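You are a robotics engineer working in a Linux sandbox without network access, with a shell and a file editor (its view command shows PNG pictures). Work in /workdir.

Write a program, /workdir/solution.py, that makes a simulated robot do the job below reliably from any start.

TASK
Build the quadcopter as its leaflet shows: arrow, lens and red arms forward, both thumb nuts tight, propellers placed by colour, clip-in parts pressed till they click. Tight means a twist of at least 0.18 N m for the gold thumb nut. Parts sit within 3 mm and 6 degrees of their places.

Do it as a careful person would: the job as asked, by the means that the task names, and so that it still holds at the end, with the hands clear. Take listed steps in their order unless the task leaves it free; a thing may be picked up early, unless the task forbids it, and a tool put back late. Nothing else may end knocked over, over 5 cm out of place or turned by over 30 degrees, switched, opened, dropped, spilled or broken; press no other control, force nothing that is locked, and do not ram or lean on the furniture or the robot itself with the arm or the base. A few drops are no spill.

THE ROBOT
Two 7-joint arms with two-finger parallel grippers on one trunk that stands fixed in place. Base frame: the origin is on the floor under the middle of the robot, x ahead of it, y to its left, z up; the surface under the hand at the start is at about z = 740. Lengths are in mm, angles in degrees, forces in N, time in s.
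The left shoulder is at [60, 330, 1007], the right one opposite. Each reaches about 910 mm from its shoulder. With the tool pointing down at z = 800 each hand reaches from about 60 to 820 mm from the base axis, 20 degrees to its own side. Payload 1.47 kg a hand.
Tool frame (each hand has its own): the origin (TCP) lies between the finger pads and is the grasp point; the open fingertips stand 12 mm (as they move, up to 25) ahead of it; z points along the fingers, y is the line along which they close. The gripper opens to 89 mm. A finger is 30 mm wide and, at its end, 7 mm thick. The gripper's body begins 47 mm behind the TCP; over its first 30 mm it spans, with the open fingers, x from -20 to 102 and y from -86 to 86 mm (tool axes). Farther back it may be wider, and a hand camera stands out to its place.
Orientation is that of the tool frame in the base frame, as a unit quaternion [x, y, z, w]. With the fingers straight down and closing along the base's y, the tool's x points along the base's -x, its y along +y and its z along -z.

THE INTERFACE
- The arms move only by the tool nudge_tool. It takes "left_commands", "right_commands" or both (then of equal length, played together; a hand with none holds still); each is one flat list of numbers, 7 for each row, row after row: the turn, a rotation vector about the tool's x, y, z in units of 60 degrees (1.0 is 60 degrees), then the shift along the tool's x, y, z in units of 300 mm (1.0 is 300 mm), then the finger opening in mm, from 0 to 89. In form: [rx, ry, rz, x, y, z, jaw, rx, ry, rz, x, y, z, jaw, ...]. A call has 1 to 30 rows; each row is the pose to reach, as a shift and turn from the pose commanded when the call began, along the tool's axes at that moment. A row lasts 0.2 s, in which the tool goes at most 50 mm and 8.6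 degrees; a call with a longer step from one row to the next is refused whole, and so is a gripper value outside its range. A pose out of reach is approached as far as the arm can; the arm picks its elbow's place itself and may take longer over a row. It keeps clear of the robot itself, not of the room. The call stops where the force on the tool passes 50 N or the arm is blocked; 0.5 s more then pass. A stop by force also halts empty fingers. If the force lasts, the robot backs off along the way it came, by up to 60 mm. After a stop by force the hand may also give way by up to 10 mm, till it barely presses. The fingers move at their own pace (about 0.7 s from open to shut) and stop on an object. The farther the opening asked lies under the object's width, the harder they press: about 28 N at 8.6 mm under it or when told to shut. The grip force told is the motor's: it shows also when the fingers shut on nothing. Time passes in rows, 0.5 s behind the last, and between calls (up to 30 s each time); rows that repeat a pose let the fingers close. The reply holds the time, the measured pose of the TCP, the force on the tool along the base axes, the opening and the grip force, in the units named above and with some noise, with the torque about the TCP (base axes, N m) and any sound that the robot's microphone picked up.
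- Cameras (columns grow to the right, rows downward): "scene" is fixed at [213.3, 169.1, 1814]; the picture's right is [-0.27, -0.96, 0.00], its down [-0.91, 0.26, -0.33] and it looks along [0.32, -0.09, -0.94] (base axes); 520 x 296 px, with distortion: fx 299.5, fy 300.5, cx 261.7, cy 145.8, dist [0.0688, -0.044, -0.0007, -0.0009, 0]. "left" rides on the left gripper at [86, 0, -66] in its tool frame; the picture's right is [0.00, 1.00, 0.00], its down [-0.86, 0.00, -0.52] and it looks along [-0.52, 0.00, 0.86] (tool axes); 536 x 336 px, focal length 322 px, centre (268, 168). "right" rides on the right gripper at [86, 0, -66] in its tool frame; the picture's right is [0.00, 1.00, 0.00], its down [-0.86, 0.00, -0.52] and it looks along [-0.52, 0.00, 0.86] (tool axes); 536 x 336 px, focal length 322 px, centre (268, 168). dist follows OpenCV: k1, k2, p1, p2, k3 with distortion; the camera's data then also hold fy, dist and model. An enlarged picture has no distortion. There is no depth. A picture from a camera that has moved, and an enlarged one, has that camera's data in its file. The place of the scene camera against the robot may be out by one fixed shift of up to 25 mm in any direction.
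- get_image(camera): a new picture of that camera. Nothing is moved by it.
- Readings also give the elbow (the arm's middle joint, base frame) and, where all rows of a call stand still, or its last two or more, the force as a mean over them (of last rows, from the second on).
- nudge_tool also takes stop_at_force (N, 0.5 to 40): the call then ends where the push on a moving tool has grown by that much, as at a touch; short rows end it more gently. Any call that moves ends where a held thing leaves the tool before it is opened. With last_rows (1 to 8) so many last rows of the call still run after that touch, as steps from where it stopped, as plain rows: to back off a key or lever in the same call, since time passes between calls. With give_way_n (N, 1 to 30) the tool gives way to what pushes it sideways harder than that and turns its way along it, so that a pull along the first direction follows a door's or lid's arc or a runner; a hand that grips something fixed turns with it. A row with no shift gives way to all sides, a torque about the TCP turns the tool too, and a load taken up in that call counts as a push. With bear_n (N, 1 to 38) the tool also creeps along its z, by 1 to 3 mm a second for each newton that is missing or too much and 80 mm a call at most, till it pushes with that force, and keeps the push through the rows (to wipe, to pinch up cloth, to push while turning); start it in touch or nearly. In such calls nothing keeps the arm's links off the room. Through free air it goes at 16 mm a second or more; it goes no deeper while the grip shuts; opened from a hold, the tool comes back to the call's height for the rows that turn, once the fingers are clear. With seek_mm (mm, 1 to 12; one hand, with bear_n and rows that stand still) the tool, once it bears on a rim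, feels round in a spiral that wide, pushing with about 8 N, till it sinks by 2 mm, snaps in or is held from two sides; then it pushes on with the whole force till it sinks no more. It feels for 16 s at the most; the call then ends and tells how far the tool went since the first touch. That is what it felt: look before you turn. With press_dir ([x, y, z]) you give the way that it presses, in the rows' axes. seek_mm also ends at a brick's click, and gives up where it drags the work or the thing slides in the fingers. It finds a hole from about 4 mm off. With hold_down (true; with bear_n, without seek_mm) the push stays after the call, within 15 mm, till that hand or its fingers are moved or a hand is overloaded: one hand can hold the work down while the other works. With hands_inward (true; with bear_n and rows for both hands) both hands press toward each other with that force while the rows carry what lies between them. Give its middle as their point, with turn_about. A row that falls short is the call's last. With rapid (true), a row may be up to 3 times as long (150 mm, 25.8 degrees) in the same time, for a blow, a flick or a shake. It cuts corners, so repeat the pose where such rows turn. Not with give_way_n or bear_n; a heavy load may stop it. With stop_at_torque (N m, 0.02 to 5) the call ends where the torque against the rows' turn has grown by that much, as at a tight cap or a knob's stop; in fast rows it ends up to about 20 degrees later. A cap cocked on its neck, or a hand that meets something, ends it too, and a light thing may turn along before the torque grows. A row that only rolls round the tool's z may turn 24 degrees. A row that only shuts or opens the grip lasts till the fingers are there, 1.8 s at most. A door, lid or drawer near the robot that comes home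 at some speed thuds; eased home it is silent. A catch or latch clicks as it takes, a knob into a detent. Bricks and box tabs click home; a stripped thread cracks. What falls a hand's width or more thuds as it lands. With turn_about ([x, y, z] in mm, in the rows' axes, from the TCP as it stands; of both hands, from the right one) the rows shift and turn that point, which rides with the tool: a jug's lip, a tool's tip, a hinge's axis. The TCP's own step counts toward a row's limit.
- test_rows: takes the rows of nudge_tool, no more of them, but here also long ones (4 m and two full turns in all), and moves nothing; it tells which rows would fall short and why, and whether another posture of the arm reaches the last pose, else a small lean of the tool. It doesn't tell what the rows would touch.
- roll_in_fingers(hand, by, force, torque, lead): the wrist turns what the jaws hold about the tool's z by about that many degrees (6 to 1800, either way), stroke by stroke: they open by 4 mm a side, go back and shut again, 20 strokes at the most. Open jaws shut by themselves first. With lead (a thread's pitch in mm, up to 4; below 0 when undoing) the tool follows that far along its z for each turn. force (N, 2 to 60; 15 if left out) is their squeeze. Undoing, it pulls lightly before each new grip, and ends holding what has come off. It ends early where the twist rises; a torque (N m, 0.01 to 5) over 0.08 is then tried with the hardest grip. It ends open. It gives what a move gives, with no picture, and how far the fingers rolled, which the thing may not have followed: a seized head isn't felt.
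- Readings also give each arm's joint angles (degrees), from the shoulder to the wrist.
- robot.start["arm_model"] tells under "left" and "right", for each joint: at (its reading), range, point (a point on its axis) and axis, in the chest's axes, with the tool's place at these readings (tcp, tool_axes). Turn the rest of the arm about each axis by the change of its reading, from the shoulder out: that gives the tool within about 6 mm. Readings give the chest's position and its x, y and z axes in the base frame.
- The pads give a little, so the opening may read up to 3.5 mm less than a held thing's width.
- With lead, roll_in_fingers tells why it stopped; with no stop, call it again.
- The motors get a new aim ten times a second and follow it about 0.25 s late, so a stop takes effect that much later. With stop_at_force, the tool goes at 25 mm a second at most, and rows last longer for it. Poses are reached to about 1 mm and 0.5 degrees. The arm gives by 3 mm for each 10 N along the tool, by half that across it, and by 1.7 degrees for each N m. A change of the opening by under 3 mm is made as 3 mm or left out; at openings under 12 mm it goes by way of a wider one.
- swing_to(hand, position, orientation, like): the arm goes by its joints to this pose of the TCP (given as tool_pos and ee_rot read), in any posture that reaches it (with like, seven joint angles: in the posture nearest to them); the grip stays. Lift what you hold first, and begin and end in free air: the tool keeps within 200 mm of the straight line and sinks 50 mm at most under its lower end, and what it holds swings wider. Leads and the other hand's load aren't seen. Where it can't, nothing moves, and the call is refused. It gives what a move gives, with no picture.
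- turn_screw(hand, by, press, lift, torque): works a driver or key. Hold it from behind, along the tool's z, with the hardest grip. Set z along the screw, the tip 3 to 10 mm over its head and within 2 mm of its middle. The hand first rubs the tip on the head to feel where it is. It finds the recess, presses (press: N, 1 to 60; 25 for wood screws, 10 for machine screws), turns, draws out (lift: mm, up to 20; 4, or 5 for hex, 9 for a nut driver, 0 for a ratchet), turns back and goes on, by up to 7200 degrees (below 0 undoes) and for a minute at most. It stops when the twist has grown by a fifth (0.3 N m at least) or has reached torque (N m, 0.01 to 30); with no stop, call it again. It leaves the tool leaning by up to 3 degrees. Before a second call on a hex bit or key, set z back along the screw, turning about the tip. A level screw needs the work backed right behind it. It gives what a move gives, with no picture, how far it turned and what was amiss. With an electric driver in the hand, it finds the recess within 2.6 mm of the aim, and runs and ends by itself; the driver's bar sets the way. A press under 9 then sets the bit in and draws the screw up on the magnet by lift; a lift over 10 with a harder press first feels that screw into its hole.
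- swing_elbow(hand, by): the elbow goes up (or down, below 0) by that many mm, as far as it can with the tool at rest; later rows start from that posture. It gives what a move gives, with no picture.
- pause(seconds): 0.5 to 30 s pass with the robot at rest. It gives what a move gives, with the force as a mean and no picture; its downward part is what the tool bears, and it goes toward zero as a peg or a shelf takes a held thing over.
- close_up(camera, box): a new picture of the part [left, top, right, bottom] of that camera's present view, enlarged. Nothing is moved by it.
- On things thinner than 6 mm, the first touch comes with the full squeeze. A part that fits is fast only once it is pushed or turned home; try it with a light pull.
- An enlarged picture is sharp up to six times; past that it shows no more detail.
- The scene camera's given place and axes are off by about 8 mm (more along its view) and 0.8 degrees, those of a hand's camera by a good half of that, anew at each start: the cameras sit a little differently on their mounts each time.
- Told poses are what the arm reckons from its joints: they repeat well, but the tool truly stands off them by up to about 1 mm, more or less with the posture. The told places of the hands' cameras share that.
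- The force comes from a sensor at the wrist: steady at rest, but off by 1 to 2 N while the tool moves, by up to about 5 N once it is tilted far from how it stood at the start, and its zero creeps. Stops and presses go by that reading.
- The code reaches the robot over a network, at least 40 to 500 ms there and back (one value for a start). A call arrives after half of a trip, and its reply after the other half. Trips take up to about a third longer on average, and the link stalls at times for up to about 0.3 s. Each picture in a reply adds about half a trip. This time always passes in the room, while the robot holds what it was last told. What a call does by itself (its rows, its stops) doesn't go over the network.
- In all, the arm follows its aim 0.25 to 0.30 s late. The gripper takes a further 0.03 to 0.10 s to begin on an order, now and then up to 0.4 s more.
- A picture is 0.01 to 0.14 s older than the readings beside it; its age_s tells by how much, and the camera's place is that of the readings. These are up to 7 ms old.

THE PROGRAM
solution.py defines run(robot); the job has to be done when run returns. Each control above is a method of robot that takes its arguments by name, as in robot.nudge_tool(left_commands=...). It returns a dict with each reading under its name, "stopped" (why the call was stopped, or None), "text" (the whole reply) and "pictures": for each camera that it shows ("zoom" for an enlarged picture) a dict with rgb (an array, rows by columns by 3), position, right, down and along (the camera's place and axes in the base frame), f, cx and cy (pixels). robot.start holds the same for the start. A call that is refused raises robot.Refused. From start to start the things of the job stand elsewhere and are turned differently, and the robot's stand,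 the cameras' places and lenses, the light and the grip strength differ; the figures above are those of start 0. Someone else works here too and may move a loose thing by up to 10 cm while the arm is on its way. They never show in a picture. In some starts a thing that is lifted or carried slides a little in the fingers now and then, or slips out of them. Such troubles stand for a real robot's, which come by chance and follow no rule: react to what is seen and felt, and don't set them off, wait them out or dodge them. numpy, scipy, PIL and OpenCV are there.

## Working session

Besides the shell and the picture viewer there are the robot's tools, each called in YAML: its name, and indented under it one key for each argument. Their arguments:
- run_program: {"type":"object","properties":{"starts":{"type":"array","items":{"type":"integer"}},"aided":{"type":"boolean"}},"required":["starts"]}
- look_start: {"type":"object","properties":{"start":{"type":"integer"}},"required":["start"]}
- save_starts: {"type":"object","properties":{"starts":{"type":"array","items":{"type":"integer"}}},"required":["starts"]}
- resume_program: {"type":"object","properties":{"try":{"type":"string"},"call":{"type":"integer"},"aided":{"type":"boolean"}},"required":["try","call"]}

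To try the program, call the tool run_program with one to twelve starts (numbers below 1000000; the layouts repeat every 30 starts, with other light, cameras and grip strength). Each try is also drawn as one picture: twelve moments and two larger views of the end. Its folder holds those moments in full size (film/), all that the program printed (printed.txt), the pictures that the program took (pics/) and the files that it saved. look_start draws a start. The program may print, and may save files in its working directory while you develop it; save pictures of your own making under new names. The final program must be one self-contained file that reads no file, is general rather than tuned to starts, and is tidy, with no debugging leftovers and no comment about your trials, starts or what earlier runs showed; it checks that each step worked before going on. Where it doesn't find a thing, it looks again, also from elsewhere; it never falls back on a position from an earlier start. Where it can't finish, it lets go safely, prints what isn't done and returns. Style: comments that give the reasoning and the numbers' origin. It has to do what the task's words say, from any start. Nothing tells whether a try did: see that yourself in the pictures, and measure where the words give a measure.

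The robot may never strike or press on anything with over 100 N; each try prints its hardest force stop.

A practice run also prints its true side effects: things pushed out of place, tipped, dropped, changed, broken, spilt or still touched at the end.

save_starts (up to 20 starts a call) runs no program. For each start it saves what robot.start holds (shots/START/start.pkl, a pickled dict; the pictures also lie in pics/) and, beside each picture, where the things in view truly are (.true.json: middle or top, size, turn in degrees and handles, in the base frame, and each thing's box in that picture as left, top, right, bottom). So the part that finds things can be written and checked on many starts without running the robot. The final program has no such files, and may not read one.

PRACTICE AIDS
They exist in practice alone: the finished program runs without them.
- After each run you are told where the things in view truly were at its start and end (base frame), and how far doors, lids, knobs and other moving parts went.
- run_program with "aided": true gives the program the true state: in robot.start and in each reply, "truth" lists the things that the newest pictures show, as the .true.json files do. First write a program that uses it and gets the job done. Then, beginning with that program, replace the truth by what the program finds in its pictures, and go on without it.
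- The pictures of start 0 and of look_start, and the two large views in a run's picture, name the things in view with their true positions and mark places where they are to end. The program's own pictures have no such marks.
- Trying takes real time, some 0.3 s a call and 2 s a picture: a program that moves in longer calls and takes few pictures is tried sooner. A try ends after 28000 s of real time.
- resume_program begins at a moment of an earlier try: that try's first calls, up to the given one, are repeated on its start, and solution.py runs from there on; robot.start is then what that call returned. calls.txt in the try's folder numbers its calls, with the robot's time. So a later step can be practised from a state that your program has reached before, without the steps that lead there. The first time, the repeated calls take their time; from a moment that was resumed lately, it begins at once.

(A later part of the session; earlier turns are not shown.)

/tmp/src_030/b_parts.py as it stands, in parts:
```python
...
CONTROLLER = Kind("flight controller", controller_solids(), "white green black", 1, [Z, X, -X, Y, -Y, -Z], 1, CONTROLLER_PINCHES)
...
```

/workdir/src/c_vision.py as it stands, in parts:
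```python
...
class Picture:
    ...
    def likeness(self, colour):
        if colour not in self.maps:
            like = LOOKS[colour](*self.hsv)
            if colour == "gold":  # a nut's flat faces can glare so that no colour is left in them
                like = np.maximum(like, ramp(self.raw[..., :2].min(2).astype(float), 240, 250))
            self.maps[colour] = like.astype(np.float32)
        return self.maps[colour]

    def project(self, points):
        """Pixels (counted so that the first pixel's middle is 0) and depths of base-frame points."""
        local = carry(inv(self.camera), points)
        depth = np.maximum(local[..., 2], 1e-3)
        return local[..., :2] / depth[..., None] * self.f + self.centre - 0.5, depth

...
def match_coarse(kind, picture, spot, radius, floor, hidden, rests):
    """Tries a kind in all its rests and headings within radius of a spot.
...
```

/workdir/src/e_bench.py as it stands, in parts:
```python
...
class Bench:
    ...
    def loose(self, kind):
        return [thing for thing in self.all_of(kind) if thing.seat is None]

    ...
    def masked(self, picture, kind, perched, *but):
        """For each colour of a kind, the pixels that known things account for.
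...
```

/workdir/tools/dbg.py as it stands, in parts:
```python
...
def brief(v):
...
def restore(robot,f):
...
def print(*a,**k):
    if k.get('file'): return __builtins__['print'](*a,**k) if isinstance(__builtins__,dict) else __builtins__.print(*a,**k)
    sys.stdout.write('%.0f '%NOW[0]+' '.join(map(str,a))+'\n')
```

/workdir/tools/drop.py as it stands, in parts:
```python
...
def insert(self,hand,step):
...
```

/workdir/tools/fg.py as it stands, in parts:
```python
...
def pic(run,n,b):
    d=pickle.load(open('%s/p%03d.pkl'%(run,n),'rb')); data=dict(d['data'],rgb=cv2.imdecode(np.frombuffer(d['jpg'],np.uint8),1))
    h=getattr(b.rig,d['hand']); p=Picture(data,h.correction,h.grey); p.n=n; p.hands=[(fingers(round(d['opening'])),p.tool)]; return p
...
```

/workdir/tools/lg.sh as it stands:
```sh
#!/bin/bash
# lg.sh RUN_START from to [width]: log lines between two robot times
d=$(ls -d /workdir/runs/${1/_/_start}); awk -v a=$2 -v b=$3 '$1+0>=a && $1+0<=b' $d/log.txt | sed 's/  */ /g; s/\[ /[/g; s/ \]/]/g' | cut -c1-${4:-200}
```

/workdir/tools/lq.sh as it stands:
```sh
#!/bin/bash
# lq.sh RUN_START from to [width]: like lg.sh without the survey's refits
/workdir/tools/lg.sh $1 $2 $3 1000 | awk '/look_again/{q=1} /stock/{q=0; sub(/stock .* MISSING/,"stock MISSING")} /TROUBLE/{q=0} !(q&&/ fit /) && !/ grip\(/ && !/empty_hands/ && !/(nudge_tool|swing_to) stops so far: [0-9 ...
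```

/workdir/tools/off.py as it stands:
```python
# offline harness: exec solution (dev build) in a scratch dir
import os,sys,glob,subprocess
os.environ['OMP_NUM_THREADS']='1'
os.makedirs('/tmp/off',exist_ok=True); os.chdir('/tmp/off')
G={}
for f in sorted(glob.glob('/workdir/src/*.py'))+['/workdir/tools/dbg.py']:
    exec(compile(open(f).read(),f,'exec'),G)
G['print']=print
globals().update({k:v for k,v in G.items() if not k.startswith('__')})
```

run_program:
  starts: [203,206,207,182]

```text
start 203: the program ran to its end; ended at 2078 s after 1344 calls; force stops 0; side effects: none; picture: runs/031_start203/film.png
truly, at the start (base frame, mm): quadcopter hub plate middle [561.0, 144.0, 764.0], turned -176.0 degrees; red motor arm middle [359.0, 269.0, 766.0], turned 123.0 degrees; red motor arm middle [663.0, 395.0, 779.0], turned 92.0 degrees; white motor arm middle [586.0, 362.0, 774.0], turned -65.0 degrees; white motor arm middle [719.0, 396.0, 779.0], turned 92.0 degrees; top plate middle [867.0, 462.0, 756.0], turned 34.0 degrees; orange push-on propeller middle [507.0, -225.0, 761.0], turned 0.0 degrees; green push-on propeller middle [607.0, -225.0, 761.0], turned 0.0 degrees; orange push-on propeller middle [657.0, -225.0, 761.0], turned 0.0 degrees; green push-on propeller middle [557.0, -225.0, 761.0], turned 0.0 degrees; flight controller middle [575.0, -86.0, 748.0], turned -118.0 degrees; gold thumb nut middle [712.0, -227.0, 759.0], turned 90.0 degrees; gold thumb nut middle [752.0, -389.0, 751.0], turned 15.0 degrees; clip-in battery middle [712.0, 17.0, 753.0], turned 77.0 degrees; nose camera middle [645.0, -347.0, 755.0], turned 15.0 degrees; gps mast middle [750.0, -68.0, 762.0], turned 91.0 degrees
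truly, at the end (base frame, mm): quadcopter hub plate middle [341.0, -3.0, 764.0], turned -180.0 degrees; red motor arm middle [272.0, -69.0, 771.0], turned -136.0 degrees; red motor arm middle [411.0, -69.0, 771.0], turned -44.0 degrees; white motor arm middle [271.0, 70.0, 771.0], turned 134.0 degrees; white motor arm middle [409.0, 71.0, 771.0], turned 47.0 degrees; top plate middle [341.0, 0.0, 780.0], turned 0.0 degrees; orange push-on propeller middle [234.0, -106.0, 798.0], turned 45.0 degrees; green push-on propeller middle [448.0, -106.0, 798.0], turned -45.0 degrees; orange push-on propeller middle [444.0, 109.0, 798.0], turned 48.0 degrees; green push-on propeller middle [235.0, 107.0, 798.0], turned -45.0 degrees; gold thumb nut middle [341.0, 56.0, 793.0], turned 83.0 degrees; gold thumb nut middle [341.0, -56.0, 793.0], turned 51.0 degrees; clip-in battery middle [341.0, 0.0, 789.0], turned 0.0 degrees; nose camera middle [341.0, -95.0, 766.0], turned -180.0 degrees; gps mast middle [341.0, 87.0, 794.0], turned -106.0 degrees; spares box right front ear middle [386.0, -734.0, 741.0], turned to -0.0 degrees (shut 90.0, open 0.0)
truly, parts that move: spares box right front ear turns from 90 (shut) to 0 (open) degrees: -0 at the start, -0 to -0 on the way, -0 at the end
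160 Trouble: dropped flight controller.
271 Trouble: the flight controller isn't on its seat.
298 Trouble: the flight controller isn't where it was seen.
339 Trouble: the flight controller isn't where it was seen.
376 Trouble: the flight controller isn't where it was seen.
541 Trouble: dropped over its seat: front right arm.
614 Trouble: dropped over its seat: front left arm.
770 Trouble: dropped over its seat: rear left arm.
844 Trouble: dropped over its seat: rear right arm.
977 Trouble: dropped top plate.
1008 Trouble: the top plate no longer lies as it did.
1035 Trouble: the top plate isn't where it was seen.
1116 Trouble: dropped over its seat: front thumb nut.
1218 Trouble: the thumb nut has turned over between the fingers.
1301 Trouble: dropped rear thumb nut.
1387 Trouble: dropped over its seat: battery.
1569 Trouble: dropped GPS mast.
1660 Trouble: dropped over its seat: nose camera.
1732 Trouble: dropped front right propeller.
1827 Trouble: dropped rear left propeller.
1927 Trouble: dropped over its seat: front left propeller.
1998 Trouble: dropped rear right propeller.
2078 The quadcopter is built.

start 206: the program ran to its end; ended at 2866 s after 1448 calls; force stops 0; side effects: quad arm rear right was dropped, not set down; quad battery was dropped, not set down; quad arm front left was dropped, not set down; picture: runs/031_start206/film.png
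truly, at the start (base frame, mm): quadcopter hub plate middle [585.0, 0.0, 764.0], turned 79.0 degrees; red motor arm middle [466.0, 250.0, 772.0], turned 89.0 degrees; red motor arm middle [575.0, 338.0, 779.0], turned 95.0 degrees; white motor arm middle [519.0, 333.0, 779.0], turned 95.0 degrees; white motor arm middle [631.0, 344.0, 779.0], turned 95.0 degrees; top plate middle [753.0, 360.0, 763.0], turned -80.0 degrees; orange push-on propeller middle [451.0, -168.0, 749.0], turned -30.0 degrees; green push-on propeller middle [607.0, -225.0, 761.0], turned 0.0 degrees; orange push-on propeller middle [657.0, -225.0, 761.0], turned 0.0 degrees; green push-on propeller middle [557.0, -225.0, 761.0], turned 0.0 degrees; flight controller middle [717.0, -208.0, 756.0], turned -91.0 degrees; gold thumb nut middle [755.0, -40.0, 751.0], turned 166.0 degrees; gold thumb nut middle [725.0, -257.0, 759.0], turned -166.0 degrees; clip-in battery middle [674.0, -388.0, 753.0], turned 105.0 degrees; nose camera middle [776.0, -391.0, 755.0], turned 57.0 degrees; gps mast middle [896.0, -253.0, 762.0], turned -76.0 degrees
truly, at the end (base frame, mm): quadcopter hub plate middle [361.0, 42.0, 764.0], turned -15.0 degrees; red motor arm middle [447.0, 87.0, 771.0], turned 28.0 degrees; red motor arm middle [312.0, 125.0, 771.0], turned 119.0 degrees; white motor arm middle [410.0, -46.0, 771.0], turned -60.0 degrees; white motor arm middle [276.0, -10.0, 771.0], turned -149.0 degrees; top plate middle [361.0, 40.0, 780.0], turned 165.0 degrees; orange push-on propeller middle [231.0, -37.0, 798.0], turned 30.0 degrees; green push-on propeller middle [436.0, -91.0, 798.0], turned -60.0 degrees; green push-on propeller middle [287.0, 171.0, 798.0], turned -61.0 degrees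; flight controller middle [361.0, 39.0, 759.0], turned -15.0 degrees; gold thumb nut middle [346.0, -15.0, 793.0], turned -56.0 degrees; gold thumb nut middle [375.0, 93.0, 793.0], turned -159.0 degrees; clip-in battery middle [361.0, 40.0, 789.0], turned -15.0 degrees; nose camera middle [385.0, 131.0, 766.0], turned -15.0 degrees; gps mast middle [338.0, -45.0, 794.0], turned 60.0 degrees; copper-wound stator middle [604.0, 593.0, 759.0], turned -90.0 degrees
205 Trouble: dropped flight controller.
323 Trouble: dropped front right arm.
454 Trouble: dropped over its seat: front left arm.
625 Trouble: dropped rear left arm.
752 Trouble: dropped over its seat: rear right arm.
850 Trouble: dropped top plate.
951 Trouble: dropped front thumb nut.
1055 Trouble: dropped rear thumb nut.
1196 Trouble: dropped battery.
1390 Trouble: no good hold was found on the battery.
1673 Trouble: no good hold was found on the battery.
1908 Trouble: dropped over its seat: GPS mast.
1957 Trouble: the GPS mast isn't where it was seen.
2058 Trouble: dropped over its seat: nose camera.
2224 Trouble: dropped front right propeller.
2353 Trouble: dropped over its seat: rear left propeller.
2512 Trouble: dropped front left propeller.
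2698 Trouble: dropped rear right propeller.
2865 The quadcopter is built.

start 207: the program ran to its end; ended at 2840 s after 1482 calls; force stops 0; side effects: none; picture: runs/031_start207/film.png
truly, at the start (base frame, mm): quadcopter hub plate middle [675.0, -20.0, 764.0], turned -90.0 degrees; red motor arm middle [511.0, 234.0, 779.0], turned 94.0 degrees; red motor arm middle [616.0, 270.0, 779.0], turned 94.0 degrees; white motor arm middle [560.0, 266.0, 779.0], turned 94.0 degrees; white motor arm middle [672.0, 273.0, 779.0], turned 94.0 degrees; top plate middle [672.0, 108.0, 747.0], turned 92.0 degrees; orange push-on propeller middle [491.0, -265.0, 755.0], turned -85.0 degrees; green push-on propeller middle [622.0, -231.0, 755.0], turned 12.0 degrees; orange push-on propeller middle [664.0, -233.0, 755.0], turned 16.0 degrees; green push-on propeller middle [575.0, -386.0, 755.0], turned -164.0 degrees; flight controller middle [668.0, -120.0, 748.0], turned -3.0 degrees; gold thumb nut middle [717.0, -257.0, 759.0], turned -3.0 degrees; gold thumb nut middle [878.0, -448.0, 751.0], turned 120.0 degrees; clip-in battery middle [815.0, -88.0, 753.0], turned 178.0 degrees; nose camera middle [910.0, -339.0, 755.0], turned 30.0 degrees; gps mast middle [700.0, -364.0, 770.0], turned -49.0 degrees
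truly, at the end (base frame, mm): quadcopter hub plate middle [417.0, -18.0, 764.0], turned 0.0 degrees; red motor arm middle [485.0, 50.0, 771.0], turned 47.0 degrees; red motor arm middle [348.0, 49.0, 771.0], turned 134.0 degrees; white motor arm middle [348.0, -92.0, 771.0], turned -134.0 degrees; white motor arm middle [488.0, -89.0, 771.0], turned -43.0 degrees; top plate middle [417.0, -21.0, 780.0], turned 1.0 degrees; orange push-on propeller middle [521.0, 88.0, 798.0], turned -132.0 degrees; green push-on propeller middle [312.0, 86.0, 798.0], turned 135.0 degrees; orange push-on propeller middle [312.0, -129.0, 798.0], turned 45.0 degrees; green push-on propeller middle [526.0, -125.0, 798.0], turned -43.0 degrees; flight controller middle [417.0, -21.0, 759.0], turned 0.0 degrees; gold thumb nut middle [417.0, 35.0, 793.0], turned 53.0 degrees; gold thumb nut middle [417.0, -77.0, 793.0], turned 52.0 degrees; clip-in battery middle [417.0, -20.0, 790.0], turned 1.0 degrees; nose camera middle [417.0, 74.0, 766.0], turned 0.0 degrees; gps mast middle [417.0, -108.0, 794.0], turned 32.0 degrees
truly, parts that move: spares box right front ear turns from 90 (shut) to 0 (open) degrees: -0 at the start, -0 to -0 on the way, -0 at the end
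155 Trouble: dropped over its seat: flight controller.
206 Trouble: the flight controller isn't where it was seen.
423 Trouble: dropped front right arm.
594 Trouble: dropped over its seat: front left arm.
728 Trouble: dropped rear left arm.
863 Trouble: dropped over its seat: rear right arm.
959 Trouble: dropped top plate.
1118 Trouble: dropped front thumb nut.
1288 Trouble: dropped rear thumb nut.
1448 Trouble: dropped battery.
1635 Trouble: no good hold was found on the battery.
1834 Trouble: no good hold was found on the battery.
1927 Trouble: the battery has turned over between the fingers.
1928 Trouble: the battery slipped out of the fingers.
2036 Trouble: dropped over its seat: GPS mast.
2176 Trouble: dropped nose camera.
2285 Trouble: dropped front right propeller.
2442 Trouble: dropped rear left propeller.
2608 Trouble: dropped front left propeller.
2737 Trouble: dropped rear right propeller.
2840 The quadcopter is built.

start 182: the program ran to its end; ended at 2452 s after 1304 calls; force stops 0; side effects: quad prop front left on the floor; picture: runs/031_start182/film.png
truly, at the start (base frame, mm): quadcopter hub plate middle [475.0, -100.0, 764.0], turned 176.0 degrees; red motor arm middle [416.0, 162.0, 766.0], turned 99.0 degrees; red motor arm middle [654.0, 271.0, 779.0], turned 88.0 degrees; white motor arm middle [622.0, 313.0, 770.0], turned 93.0 degrees; white motor arm middle [710.0, 269.0, 779.0], turned 88.0 degrees; top plate middle [821.0, 298.0, 763.0], turned 105.0 degrees; orange push-on propeller middle [442.0, -326.0, 748.0], turned -42.0 degrees; green push-on propeller middle [601.0, -238.0, 748.0], turned -173.0 degrees; orange push-on propeller middle [667.0, -355.0, 761.0], turned -2.0 degrees; green push-on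 propeller middle [567.0, -351.0, 761.0], turned -2.0 degrees; flight controller middle [480.0, -427.0, 753.0], turned 82.0 degrees; gold thumb nut middle [715.0, -331.0, 759.0], turned 22.0 degrees; gold thumb nut middle [714.0, -440.0, 759.0], turned 163.0 degrees; clip-in battery middle [743.0, -248.0, 758.0], turned -51.0 degrees; nose camera middle [769.0, -57.0, 755.0], turned -177.0 degrees; gps mast middle [732.0, -536.0, 762.0], turned 41.0 degrees
truly, at the end (base frame, mm): quadcopter hub plate middle [399.0, -82.0, 764.0], turned 180.0 degrees; red motor arm middle [331.0, -150.0, 771.0], turned -134.0 degrees; red motor arm middle [469.0, -150.0, 771.0], turned -45.0 degrees; white motor arm middle [330.0, -10.0, 771.0], turned 135.0 degrees; white motor arm middle [470.0, -11.0, 771.0], turned 44.0 degrees; top plate middle [399.0, -80.0, 780.0], turned 0.0 degrees; orange push-on propeller middle [295.0, -188.0, 798.0], turned -134.0 degrees; green push-on propeller middle [239.0, -135.0, 7.0], turned 5.0 degrees; orange push-on propeller middle [507.0, 25.0, 798.0], turned 45.0 degrees; green push-on propeller middle [506.0, -187.0, 798.0], turned -46.0 degrees; gold thumb nut middle [399.0, -24.0, 793.0], turned -90.0 degrees; gold thumb nut middle [399.0, -136.0, 793.0], turned 177.0 degrees; clip-in battery middle [399.0, -80.0, 789.0], turned 180.0 degrees; nose camera middle [399.0, -175.0, 766.0], turned -180.0 degrees; gps mast middle [399.0, 7.0, 794.0], turned -29.0 degrees; ball bearing middle [577.0, 520.0, 761.0], turned 90.0 degrees
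149 Trouble: dropped flight controller.
261 Trouble: dropped front right arm.
413 Trouble: dropped over its seat: front left arm.
503 Trouble: dropped over its seat: rear left arm.
658 Trouble: dropped over its seat: rear right arm.
869 Trouble: dropped over its seat: top plate.
956 Trouble: dropped over its seat: front thumb nut.
1016 Trouble: dropped rear thumb nut.
1171 Trouble: dropped battery.
1312 Trouble: dropped GPS mast.
1498 Trouble: dropped over its seat: nose camera.
1668 Trouble: dropped front right propeller.
1782 Trouble: dropped rear left propeller.
1880 Trouble: dropped over its seat: front left propeller.
2068 Trouble: dropped over its seat: rear right propeller.
2143 Trouble: no green propeller is in sight.
2218 Trouble: no green propeller is in sight.
2295 Trouble: no green propeller is in sight.
2369 Trouble: no green propeller is in sight.
2448 Trouble: no green propeller is in sight.
2448 FAILED rear right propeller
2452 Not done: rear right propeller.
```

```bash
cd /workdir; bash tools/lq.sh 031_206 1190 1850 210 | grep -v "^ *[0-9]* fit \|recognise" | head -90
```

```text
1196 #593 nudge_tool heard: thud F [0. -0.2 0.7] open 88.8
1196 DROP battery [587.1 -266.5 892.1] y31 t179
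1196 TROUBLE dropped battery in mount 
1196 look_again() #593
1222 stock MISSING []
1222 mount(battery) #607
1222 locate(battery@[629.6 -370.9 755.6] y81 t96, right) #607
1232 relay(battery@[629.4 -370.1 757.3] y97 t90) -> Pick(right w68 mid[0. 0. 17.] lean23 inpart68 roll72 spare8 cost3.2) 
1232 take(Pick(right w68 mid[0. 0. 17.] lean23 inpart68 roll72 spare8 cost3.2), [2]) #611
1245 put_down(right, [318.7 -226.5 756.7] y-150 t90) #619
1258 locate(battery@[319.2 -226.3 757.] y-120 t90, right) #624
1265 relay(battery@[320.1 -225.8 757.1] y-99 t88) -> Pick(right w68 mid[0. 0. 17.] lean21 inpart68 roll7 spare8 cost2.8) 
1265 take(Pick(right w68 mid[0. 0. 17.] lean21 inpart68 roll7 spare8 cost2.8), [2]) #629
1280 put_down(right, [318.7 -226.5 756.7] y-150 t90) #637
1292 locate(battery@[319. -226.1 756.9] y154 t90, right) #642
1298 relay(battery@[318.6 -225.8 756.9] y-94 t88) -> Pick(right w68 mid[0. 0. 17.] lean21 inpart68 roll8 spare8 cost2.8) 
1298 take(Pick(right w68 mid[0. 0. 17.] lean21 inpart68 roll8 spare8 cost2.8), [2]) #647
1312 put_down(right, [318.7 -226.5 756.7] y-150 t90) #655
1324 locate(battery@[319.2 -226.2 757.] y-152 t90, right) #660
1331 relay(battery@[318.9 -226.8 756.6] y-103 t88) -> Pick(right w68 mid[0. 0. 17.] lean21 inpart68 roll7 spare8 cost2.8) 
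1331 take(Pick(right w68 mid[0. 0. 17.] lean21 inpart68 roll7 spare8 cost2.8), [2]) #665
1346 put_down(right, [318.7 -226.5 756.7] y-150 t90) #673
1357 locate(battery@[318.8 -226.8 757.2] y85 t90, right) #678
1364 relay(battery@[318.5 -226. 756.9] y-97 t88) -> Pick(right w68 mid[0. 0. 17.] lean21 inpart68 roll8 spare8 cost2.8) 
1364 take(Pick(right w68 mid[0. 0. 17.] lean21 inpart68 roll8 spare8 cost2.8), [2]) #683
1378 put_down(right, [318.7 -226.5 756.7] y-150 t90) #691
1390 TROUBLE no good hold was found on the battery in mount 
1392 look_again() #697
1419 stock MISSING ['orange propeller']
1431 stock MISSING ['orange propeller']
1493 stock MISSING []
1493 stock MISSING []
1493 mount(battery) #743
1493 locate(battery@[318.6 -226.4 757.4] y103 t90, right) #743
1502 relay(battery@[318. -227.1 757.1] y179 t89) -> Pick(right w68 mid[0. 0. 17.] lean22 inpart68 roll6 spare8 cost2.8) 
1502 take(Pick(right w68 mid[0. 0. 17.] lean22 inpart68 roll6 spare8 cost2.8), [2]) #747
1516 put_down(right, [318.7 -226.5 756.7] y-150 t90) #755
1528 locate(battery@[318.6 -226.2 757.4] y-76 t90, right) #760
1536 relay(battery@[319.5 -225. 757.2] y-170 t89) -> Pick(right w68 mid[0. 0. 17.] lean22 inpart68 roll6 spare8 cost2.8) 
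1536 take(Pick(right w68 mid[0. 0. 17.] lean22 inpart68 roll6 spare8 cost2.8), [2]) #765
1551 put_down(right, [318.7 -226.5 756.7] y-150 t90) #773
1563 locate(battery@[319.5 -226.2 757.] y55 t90, right) #778
1571 relay(battery@[319.8 -226.1 756.8] y146 t91) -> Pick(right w68 mid[0. 0. 17.] lean23 inpart67 roll7 spare8 cost2.8) 
1571 take(Pick(right w68 mid[0. 0. 17.] lean23 inpart67 roll7 spare8 cost2.8), [2]) #783
1584 put_down(right, [318.7 -226.5 756.7] y30 t90) #791
1597 locate(battery@[318.9 -226. 757.1] y-115 t90, right) #796
1605 relay(battery@[342. -212.9 756.2] y146 t89) -> Pick(left w68 mid[0. 0. 17.] lean22 inpart67 roll-77 spare8 cost3.3) 
1605 take(Pick(left w68 mid[0. 0. 17.] lean22 inpart67 roll-77 spare8 cost3.3), [2]) #801
1625 put_down(left, [317. 300. 756.7] y0 t90) #810
1639 locate(battery@[317.1 300. 757.7] y-97 t90, left) #815
1647 relay(battery@[317.1 300.6 758.4] y178 t91) -> Pick(left w68 mid[0. 0. 17.] lean24 inpart67 roll4 spare8 cost2.8) 
1647 take(Pick(left w68 mid[0. 0. 17.] lean24 inpart67 roll4 spare8 cost2.8), [2]) #820
1661 put_down(left, [317. 300. 756.7] y0 t90) #828
1673 TROUBLE no good hold was found on the battery in mount 
1675 look_again() #834
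1699 stock MISSING []
1699 mount(battery) #847
1699 locate(battery@[317.5 300.1 757.5] y-155 t90, left) #847
1709 relay(battery@[317.3 299.2 757.] y47 t88) -> Pick(left w68 mid[0. 0. 17.] lean21 inpart67 roll6 spare8 cost2.8) 
1709 take(Pick(left w68 mid[0. 0. 17.] lean21 inpart67 roll6 spare8 cost2.8), [2]) #852
1723 put_down(left, [317. 300. 756.7] y0 t90) #860
1734 locate(battery@[316.4 300. 757.5] y-168 t90, left) #865
1742 relay(battery@[316.7 299.3 756.9] y48 t88) -> Pick(left w68 mid[0. 0. 17.] lean21 inpart67 roll6 spare8 cost2.8) 
1742 take(Pick(left w68 mid[0. 0. 17.] lean21 inpart67 roll6 spare8 cost2.8), [2]) #870
1756 put_down(left, [330. 300. 739.7] y-120 t0) #878
1771 locate(battery@[329.4 299.8 740.8] y-120 t0, left) #884
1780 take(Pick(left w34 mid[0. 0. 17.] lean1 inpart0 roll-23 spare8 cost0.4), [2]) #889
1793 insert(left, battery) #897
1816 #911 nudge_tool heard: snap F [-1.3 -0.6 6.8] open 33.9
1816 PUSH 16.0:0 9.7:1 9.4:3 8.7:4 6.6:5 6.2:6 5.4:10 5.2:10 4.5:13 4.3:14 0.4:9 CLICK [-1. 0. 9.2]
1822 mount(GPS mast) #914
1822 locate(GPS mast@[904.3 -288.7 765.7] y-76 t89, right) #914
1838 relay(GPS mast@[908.3 -294.7 761.6] y-76 t89) -> Pick(right w8 mid[0. 0. 40.] lean33 inpart75 roll-89 spare8 cost3.0) 
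1838 take(Pick(right w8 mid[0. 0. 40.] lean33 inpart75 roll-89 spare8 cost3.0), [2]) #919
```

```bash
cd /workdir && bash tools/lq.sh 031_207 1445 1990 190 | grep -v "^ *[0-9]* fit \|recognise\|locate\| take(" | head -50; echo; bash tools/lq.sh 031_203 158 500 200
```

```text
1448 #731 nudge_tool heard: thud F [-0.2 0.3 0.] open 88.9
1448 DROP battery [384.9 -246.1 891.7] y51 t179
1448 TROUBLE dropped battery in mount 
1448 look_again() #731
1474 stock MISSING []
1474 mount(battery) #745
1482 relay(battery@[374.4 -390.7 757.4] y59 t87) -> Pick(right w68 mid[0. 0. 17.] lean20 inpart67 roll62 spare8 cost2.9) 
1496 put_down(right, [357. -360. 756.2] y0 t90) #757
1514 relay(battery@[357.7 -360.7 755.] y38 t88) -> Pick(right w68 mid[0. 0. 17.] lean21 inpart67 roll5 spare8 cost2.8) 
1528 put_down(right, [357. -360. 756.2] y0 t90) #775
1546 relay(battery@[358. -360.5 756.6] y49 t89) -> Pick(right w68 mid[0. 0. 17.] lean21 inpart67 roll5 spare8 cost2.8) 
1560 put_down(right, [357. -360. 756.2] y0 t90) #793
1578 relay(battery@[357.2 -361.4 757.] y53 t89) -> Pick(right w68 mid[0. 0. 17.] lean21 inpart67 roll5 spare8 cost2.8) 
1592 put_down(right, [357. -360. 756.2] y0 t90) #811
1610 relay(battery@[357.7 -361.2 756.8] y-6 t89) -> Pick(right w68 mid[0. 0. 17.] lean22 inpart67 roll4 spare8 cost2.8) 
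1624 put_down(right, [357. -360. 756.2] y0 t90) #829
1635 TROUBLE no good hold was found on the battery in mount 
1637 look_again() #835
1661 stock MISSING []
1661 mount(battery) #849
1668 relay(battery@[357. -359.8 757.3] y-129 t91) -> Pick(right w68 mid[0. 0. 17.] lean24 inpart67 roll3 spare8 cost2.9) 
1682 put_down(right, [357. -360. 756.2] y0 t90) #861
1700 relay(battery@[357.6 -359.9 757.6] y-171 t91) -> Pick(right w68 mid[0. 0. 17.] lean24 inpart67 roll4 spare8 cost2.9) 
1714 put_down(right, [357. -360. 756.2] y0 t90) #879
1733 relay(battery@[357.4 -360.8 757.6] y-143 t91) -> Pick(right w68 mid[0. 0. 17.] lean23 inpart67 roll4 spare8 cost2.9) 
1746 put_down(right, [357. -360. 756.2] y0 t90) #897
1766 relay(battery@[382.6 -360.8 754.2] y-24 t88) -> Pick(left w68 mid[0. 0. 17.] lean20 inpart68 roll-121 spare8 cost5.0) skew12 
1786 put_down(left, [357. 240. 756.2] y180 t90) #916
1808 relay(battery@[359. 240.7 757.] y180 t88) -> Pick(left w68 mid[0. 0. 17.] lean21 inpart68 roll10 spare8 cost2.8) 
1822 put_down(left, [358.7 246.5 756.2] y150 t90) #934
1834 TROUBLE no good hold was found on the battery in mount 
1835 look_again() #940
1858 stock MISSING []
1858 mount(battery) #953
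1866 relay(battery@[357.3 245.8 756.6] y-151 t89) -> Pick(left w68 mid[0. 0. 17.] lean21 inpart68 roll-9 spare8 cost2.8) 
1881 put_down(left, [358.7 246.5 756.2] y150 t90) #966
1899 relay(battery@[381.4 230.7 757.4] y28 t92) -> Pick(right w68 mid[0. 0. 17.] lean24 inpart67 roll77 spare8 cost3.3) 
1919 put_down(right, [370. -360. 739.2] y-90 t0) #985
1927 #987 swing_to heard: thud | stopped (right hand): the held thing left the tool; the commanded pose is now the measured one F [-1.1 0. -0.6] open 8.4
1927 TROUBLE the battery has turned over between the fingers in put_down 
1927 put_down(right, [370. -360. 739.2] y-90 t0) #987
1928 TROUBLE the battery slipped out of the fingers in put_down 
1928 look_again() #988
1953 stock MISSING []
1953 mount(battery) #1002
1975 insert(right, battery) #1014

 158 fit flight controller [35] 0.96/125 d[-0.6 -0.1 0.6] r[-0.3 0.8 0.2] 
 160 #91 nudge_tool heard: thud F [-0.2 -0.3 0.4] open 88.8
 160 DROP flight controller [457.5 -42.6 886.2] y31 t180
 160 TROUBLE dropped flight controller in mount 
 160 look_again() #91
 180 stock MISSING []
 180 mount(flight controller) #105
 180 locate(flight controller@[471.5 -65.7 755.1] y-52 t90, left) #105
 199 fit flight controller [42, 43] 0.60/152 d[0.4 -0.4 -0.] r[-0.6 1. -1.3] 
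 199 recognise flight controller ('0.15/16', '[481.5 -62.7 755.2] y137 t91')
 199 relay(flight controller@[471.7 -66. 755.5] y-53 t90) -> Pick(right w32 mid[0. 0. 11.] lean38 inpart52 roll3 spare8 cost3.0) 
 199 take(Pick(right w32 mid[0. 0. 11.] lean38 inpart52 roll3 spare8 cost3.0), [2]) #110
 206 fit flight controller [44] 0.81/128 d[-0.4 -0.7 -0.4] r[0.2 -0.2 -0.1] 
 206 fit flight controller [42, 43, 44] 0.55/230 d[0.1 -0.1 0.6] r[1.4 -0.2 -0.] 
 213 fit flight controller [45] 0.47/43 d[-0.1 0.2 -0.2] r[-0.3 0. -0.1] 
 213 put_down(right, [390. -240. 739.3] y-150 t0) #119
 224 locate(flight controller@[389.8 -240.3 741.8] y-150 t0, right) #124
 230 fit flight controller [46, 47] 0.70/267 d[-0.2 -2.3 -1.4] r[1. 0.1 1.1] 
 230 recognise flight controller ('0.13/37', '[396.7 -250.6 755.7] y115 t102')
 230 take(Pick(right w32 mid[0. 0. 11.] lean1 inpart0 roll15 spare8 cost0.9), [2]) #129
 233 fit flight controller [48] 0.70/132 d[0.1 -0.5 -0.2] r[-0.5 0.9 -0.] 
 233 fit flight controller [46, 47, 48] 0.70/397 d[-0.3 0.4 0.4] r[1.3 0.2 0.5] 
 240 fit flight controller [49] 0.61/80 d[-0.1 -0.3 0.] r[-0.8 0.3 0.6] 
 240 insert(right, flight controller) #137
 244 fit flight controller [50] 0.46/43 d[-0.1 -0.1 -0.1] r[-0.2 0.2 0.1] 
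 244 fit quad [50] 0.77/704 d[0.1 -0.8 -0.5] r[-0.1 0. 0.1] 
 244 fit hub plate [50] 0.78/707 d[0. 0. -0.] r[-0. 0. -0.] 
 262 PUSH 10.3:0 2.4:0 2.2:4 2.2:5 2.1:8 2.0:12 1.9:14 1.8:16 0.7:19 0.4:20 0.4:22 0.3:26 0.3:28 -0.2:30 -0.3:33 -0.4:35 -0.4:38 [-3.9 -4.8 37.8]
 271 fit quad [51, 52] 0.73/1578 d[0.1 0.1 0.1] r[-0. 0. -0.] 
 271 fit flight controller [51, 52] 0.32/49 d[0.1 0.1 0.8] r[0.3 -0.2 0.6] 
 271 fit flight controller [51, 52] 0.34/52 d[0.3 -0.5 -1.2] r[-0. 0.2 0.7] 
 271 TROUBLE the flight controller isn't on its seat in mount 
 271 look_again() #165
 291 stock MISSING []
 291 mount(flight controller) #179
 291 locate(flight controller@[340.5 1.5 753.2] y-179 t0, right) #179
 298 fit flight controller [59, 60] 0.23/34 d[-0.6 -0.7 0.9] r[-2. 0.6 2.] 
 298 recognise flight controller ('0.22/34', '[334.9 28.2 756.] y1 t42')
 298 recognise flight controller ('0.40/34', '[327.6 11.2 778.1] y65 t90')
 298 recognise flight controller ('0.22/38', '[344.3 26. 771.3] y1 t37')
 298 recognise flight controller ('0.36/72', '[353.8 23. 793.2] y-0 t28')
 298 recognise flight controller ('0.28/49', '[359.3 20.1 801.3] y2 t33')
 298 TROUBLE the flight controller isn't where it was seen in locate 
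 298 look_again() #183
 320 stock MISSING []
 320 mount(flight controller) #197
 320 locate(flight controller@[711.2 585.7 755.5] y-40 t83, left) #197
 339 fit flight controller [67, 68] 0.11/28 d[0.2 -4.1 -2.2] r[0.7 0.5 1.3] 
 339 recognise flight controller ('0.08/13', '[725.4 557. 739.8] y-90 t3')
 339 TROUBLE the flight controller isn't where it was seen in locate 
 339 look_again() #202
 358 stock MISSING []
 358 mount(flight controller) #215
 358 locate(flight controller@[796.8 -111.4 752.7] y-39 t95, right) #215
 376 fit flight controller [75, 76] 0.10/28 d[1.5 5. 2.9] r[4.3 1. -0.4] 
 376 recognise flight controller ('0.14/16', '[783. -90.1 755.4] y-70 t87')
 376 TROUBLE the flight controller isn't where it was seen in locate 
 376 look_again() #219
 397 stock MISSING ['flight controller']
 419 fit quad [83, 84, 85] 0.57/2039 d[0.8 -1.5 0.2] r[0.1 0.2 -0.2] 
 419 fit flight controller [83, 84, 85] 0.28/108 d[-0.7 -0.7 0.6] r[0.4 -0.4 -0.] 
 419 fit flight controller [83, 84, 85] 0.30/116 d[-0.7 -0.5 0.3] r[0.6 -0.4 -0.] 
 419 stock MISSING []
 419 mount(flight controller) #239
 419 locate(flight controller@[341.5 0.4 753.4] y91 t3, right) #239
 455 fit flight controller [86, 87] 0.94/141 d[1.1 0.7 -0.3] r[2.4 -3.2 -0.1] 
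 455 recognise flight controller ('0.94/142', '[340.8 1.7 753.1] y91 t2')
 455 recognise flight controller ('0.63/116', '[341.9 3.8 755.9] y90 t12')
 455 recognise flight controller ('0.45/59', '[347. 8. 778.9] y82 t45')
 455 recognise flight controller ('0.56/45', '[344.8 1.8 799.6] y74 t64')
 455 recognise flight controller ('0.58/38', '[348.3 3.9 805.4] y68 t67')
 455 any_pick(flight controller@[340.8 1.5 753.1] y91 t1) -> Pick(left w32 mid[0. 0. 11.] lean1 inpart0 roll-39 spare8 cost1.9) 
 455 take(Pick(left w32 mid[0. 0. 11.] lean1 inpart0 roll-39 spare8 cost1.9), [2]) #243
 466 fit flight controller [88] 0.88/83 d[-0.8 0.3 -0.4] r[0. -0. 0.] 
 466 fit flight controller [86, 87, 88] 0.75/186 d[0.2 0.1 -0.3] r[0.2 0. -0.] 
 471 fit quad [89] 0.75/500 d[0.2 0.5 -0.2] r[0.1 -0.2 -0.3] 
 473 fit flight controller [90] 0.98/99 d[-0.5 0.1 0.3] r[-0.3 2.6 0.1] 
 473 put_down(left, [490. 220. 739.3] y180 t0) #253
 481 locate(flight controller@[489. 220. 740.6] y-180 t0, left) #258
 488 fit flight controller [91, 92] 0.99/355 d[-0.2 0.1 -0.7] r[0.2 1.2 -0.3] 
 488 recognise flight controller ('0.99/355', '[489.2 219.9 739.9] y-180 t1')
 488 take(Pick(left w32 mid[0. 0. 11.] lean1 inpart0 roll14 spare8 cost1.1), [2]) #263
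 490 fit flight controller [93] 1.00/189 d[-0. -0.1 -0.5] r[-0.2 0.4 0.] 
 490 fit flight controller [91, 92, 93] 0.99/517 d[-0.1 0. 0.4] r[0.1 -0.1 0.] 
 497 fit flight controller [94] 0.94/122 d[-0. 0.2 0.2] r[0.1 0.4 -0.2] 
 497 insert(left, flight controller) #271
```

```bash
cd /workdir && python3 tools/vf.py 031_203 46 47 42 43 -n -s 1.0 -c 2; cat > /tmp/t1.py <<'EOF'
import sys; sys.path.insert(0,'/workdir/tools')
from fg import *
run='/workdir/runs/031_start203'; b=restore(None,run+'/s00_105.pkl'); bench=b.bench; k=CONTROLLER
t=bench.loose(k)[0]
for ns,spot in (((46,47),(390,-240,748)),((42,43),t.middle)):
    P=[pic(run,n,b) for n in ns]; hid=bench.masked(P[0],k,False,t)
    for s,T,r in match_coarse(k,P[0],np.array(spot),25,bench.level,hid,k.rests)[:8]: print(round(s),r,brief(T))
    px=P[0].project(np.array(spot))[0].astype(int); print([ (c,P[0].likeness(c)[px[1]-40:px[1]+40,px[0]-40:px[0]+40].mean().round(2)) for c in ('dark','black','white','blot')],hid['dark'][px[1],px[0]])
EOF
python3 /tmp/t1.py
```

```text
444 4 [ 388.6 -271.3  755.3] y-45 t90
442 4 [ 391.3 -267.9  755.3] y-75 t90
432 4 [ 384.7 -265.5  755.3] y-90 t90
431 4 [ 384.1 -269.4  755.3] y-60 t90
429 4 [ 381.7 -263.3  755.3] y-105 t90
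429 4 [ 391.9 -258.6  755.3] y-135 t90
427 4 [ 395.8 -256.2  755.3] y-120 t90
415 1 [ 395.2 -257.4  755.3] y120 t90
[('dark', np.float32(0.69)), ('black', np.float32(0.5)), ('white', np.float32(0.07)), ('blot', np.float32(0.43))] 0
417 4 [498.6 -58.1 755.3] y180 t90
417 4 [494.9 -64.5 755.3] y-135 t90
415 4 [496.5 -58.3 755.3] y-165 t90
411 4 [494.  -61.2 755.3] y-150 t90
408 4 [488.3 -65.3 755.3] y-105 t90
406 4 [499.4 -59.  755.3] y165 t90
406 4 [493.7 -66.2 755.3] y-120 t90
404 4 [500.6 -54.9 755.3] y150 t90
[('dark', np.float32(0.93)), ('black', np.float32(0.85)), ('white', np.float32(0.0)), ('blot', np.float32(0.53))] 0
```

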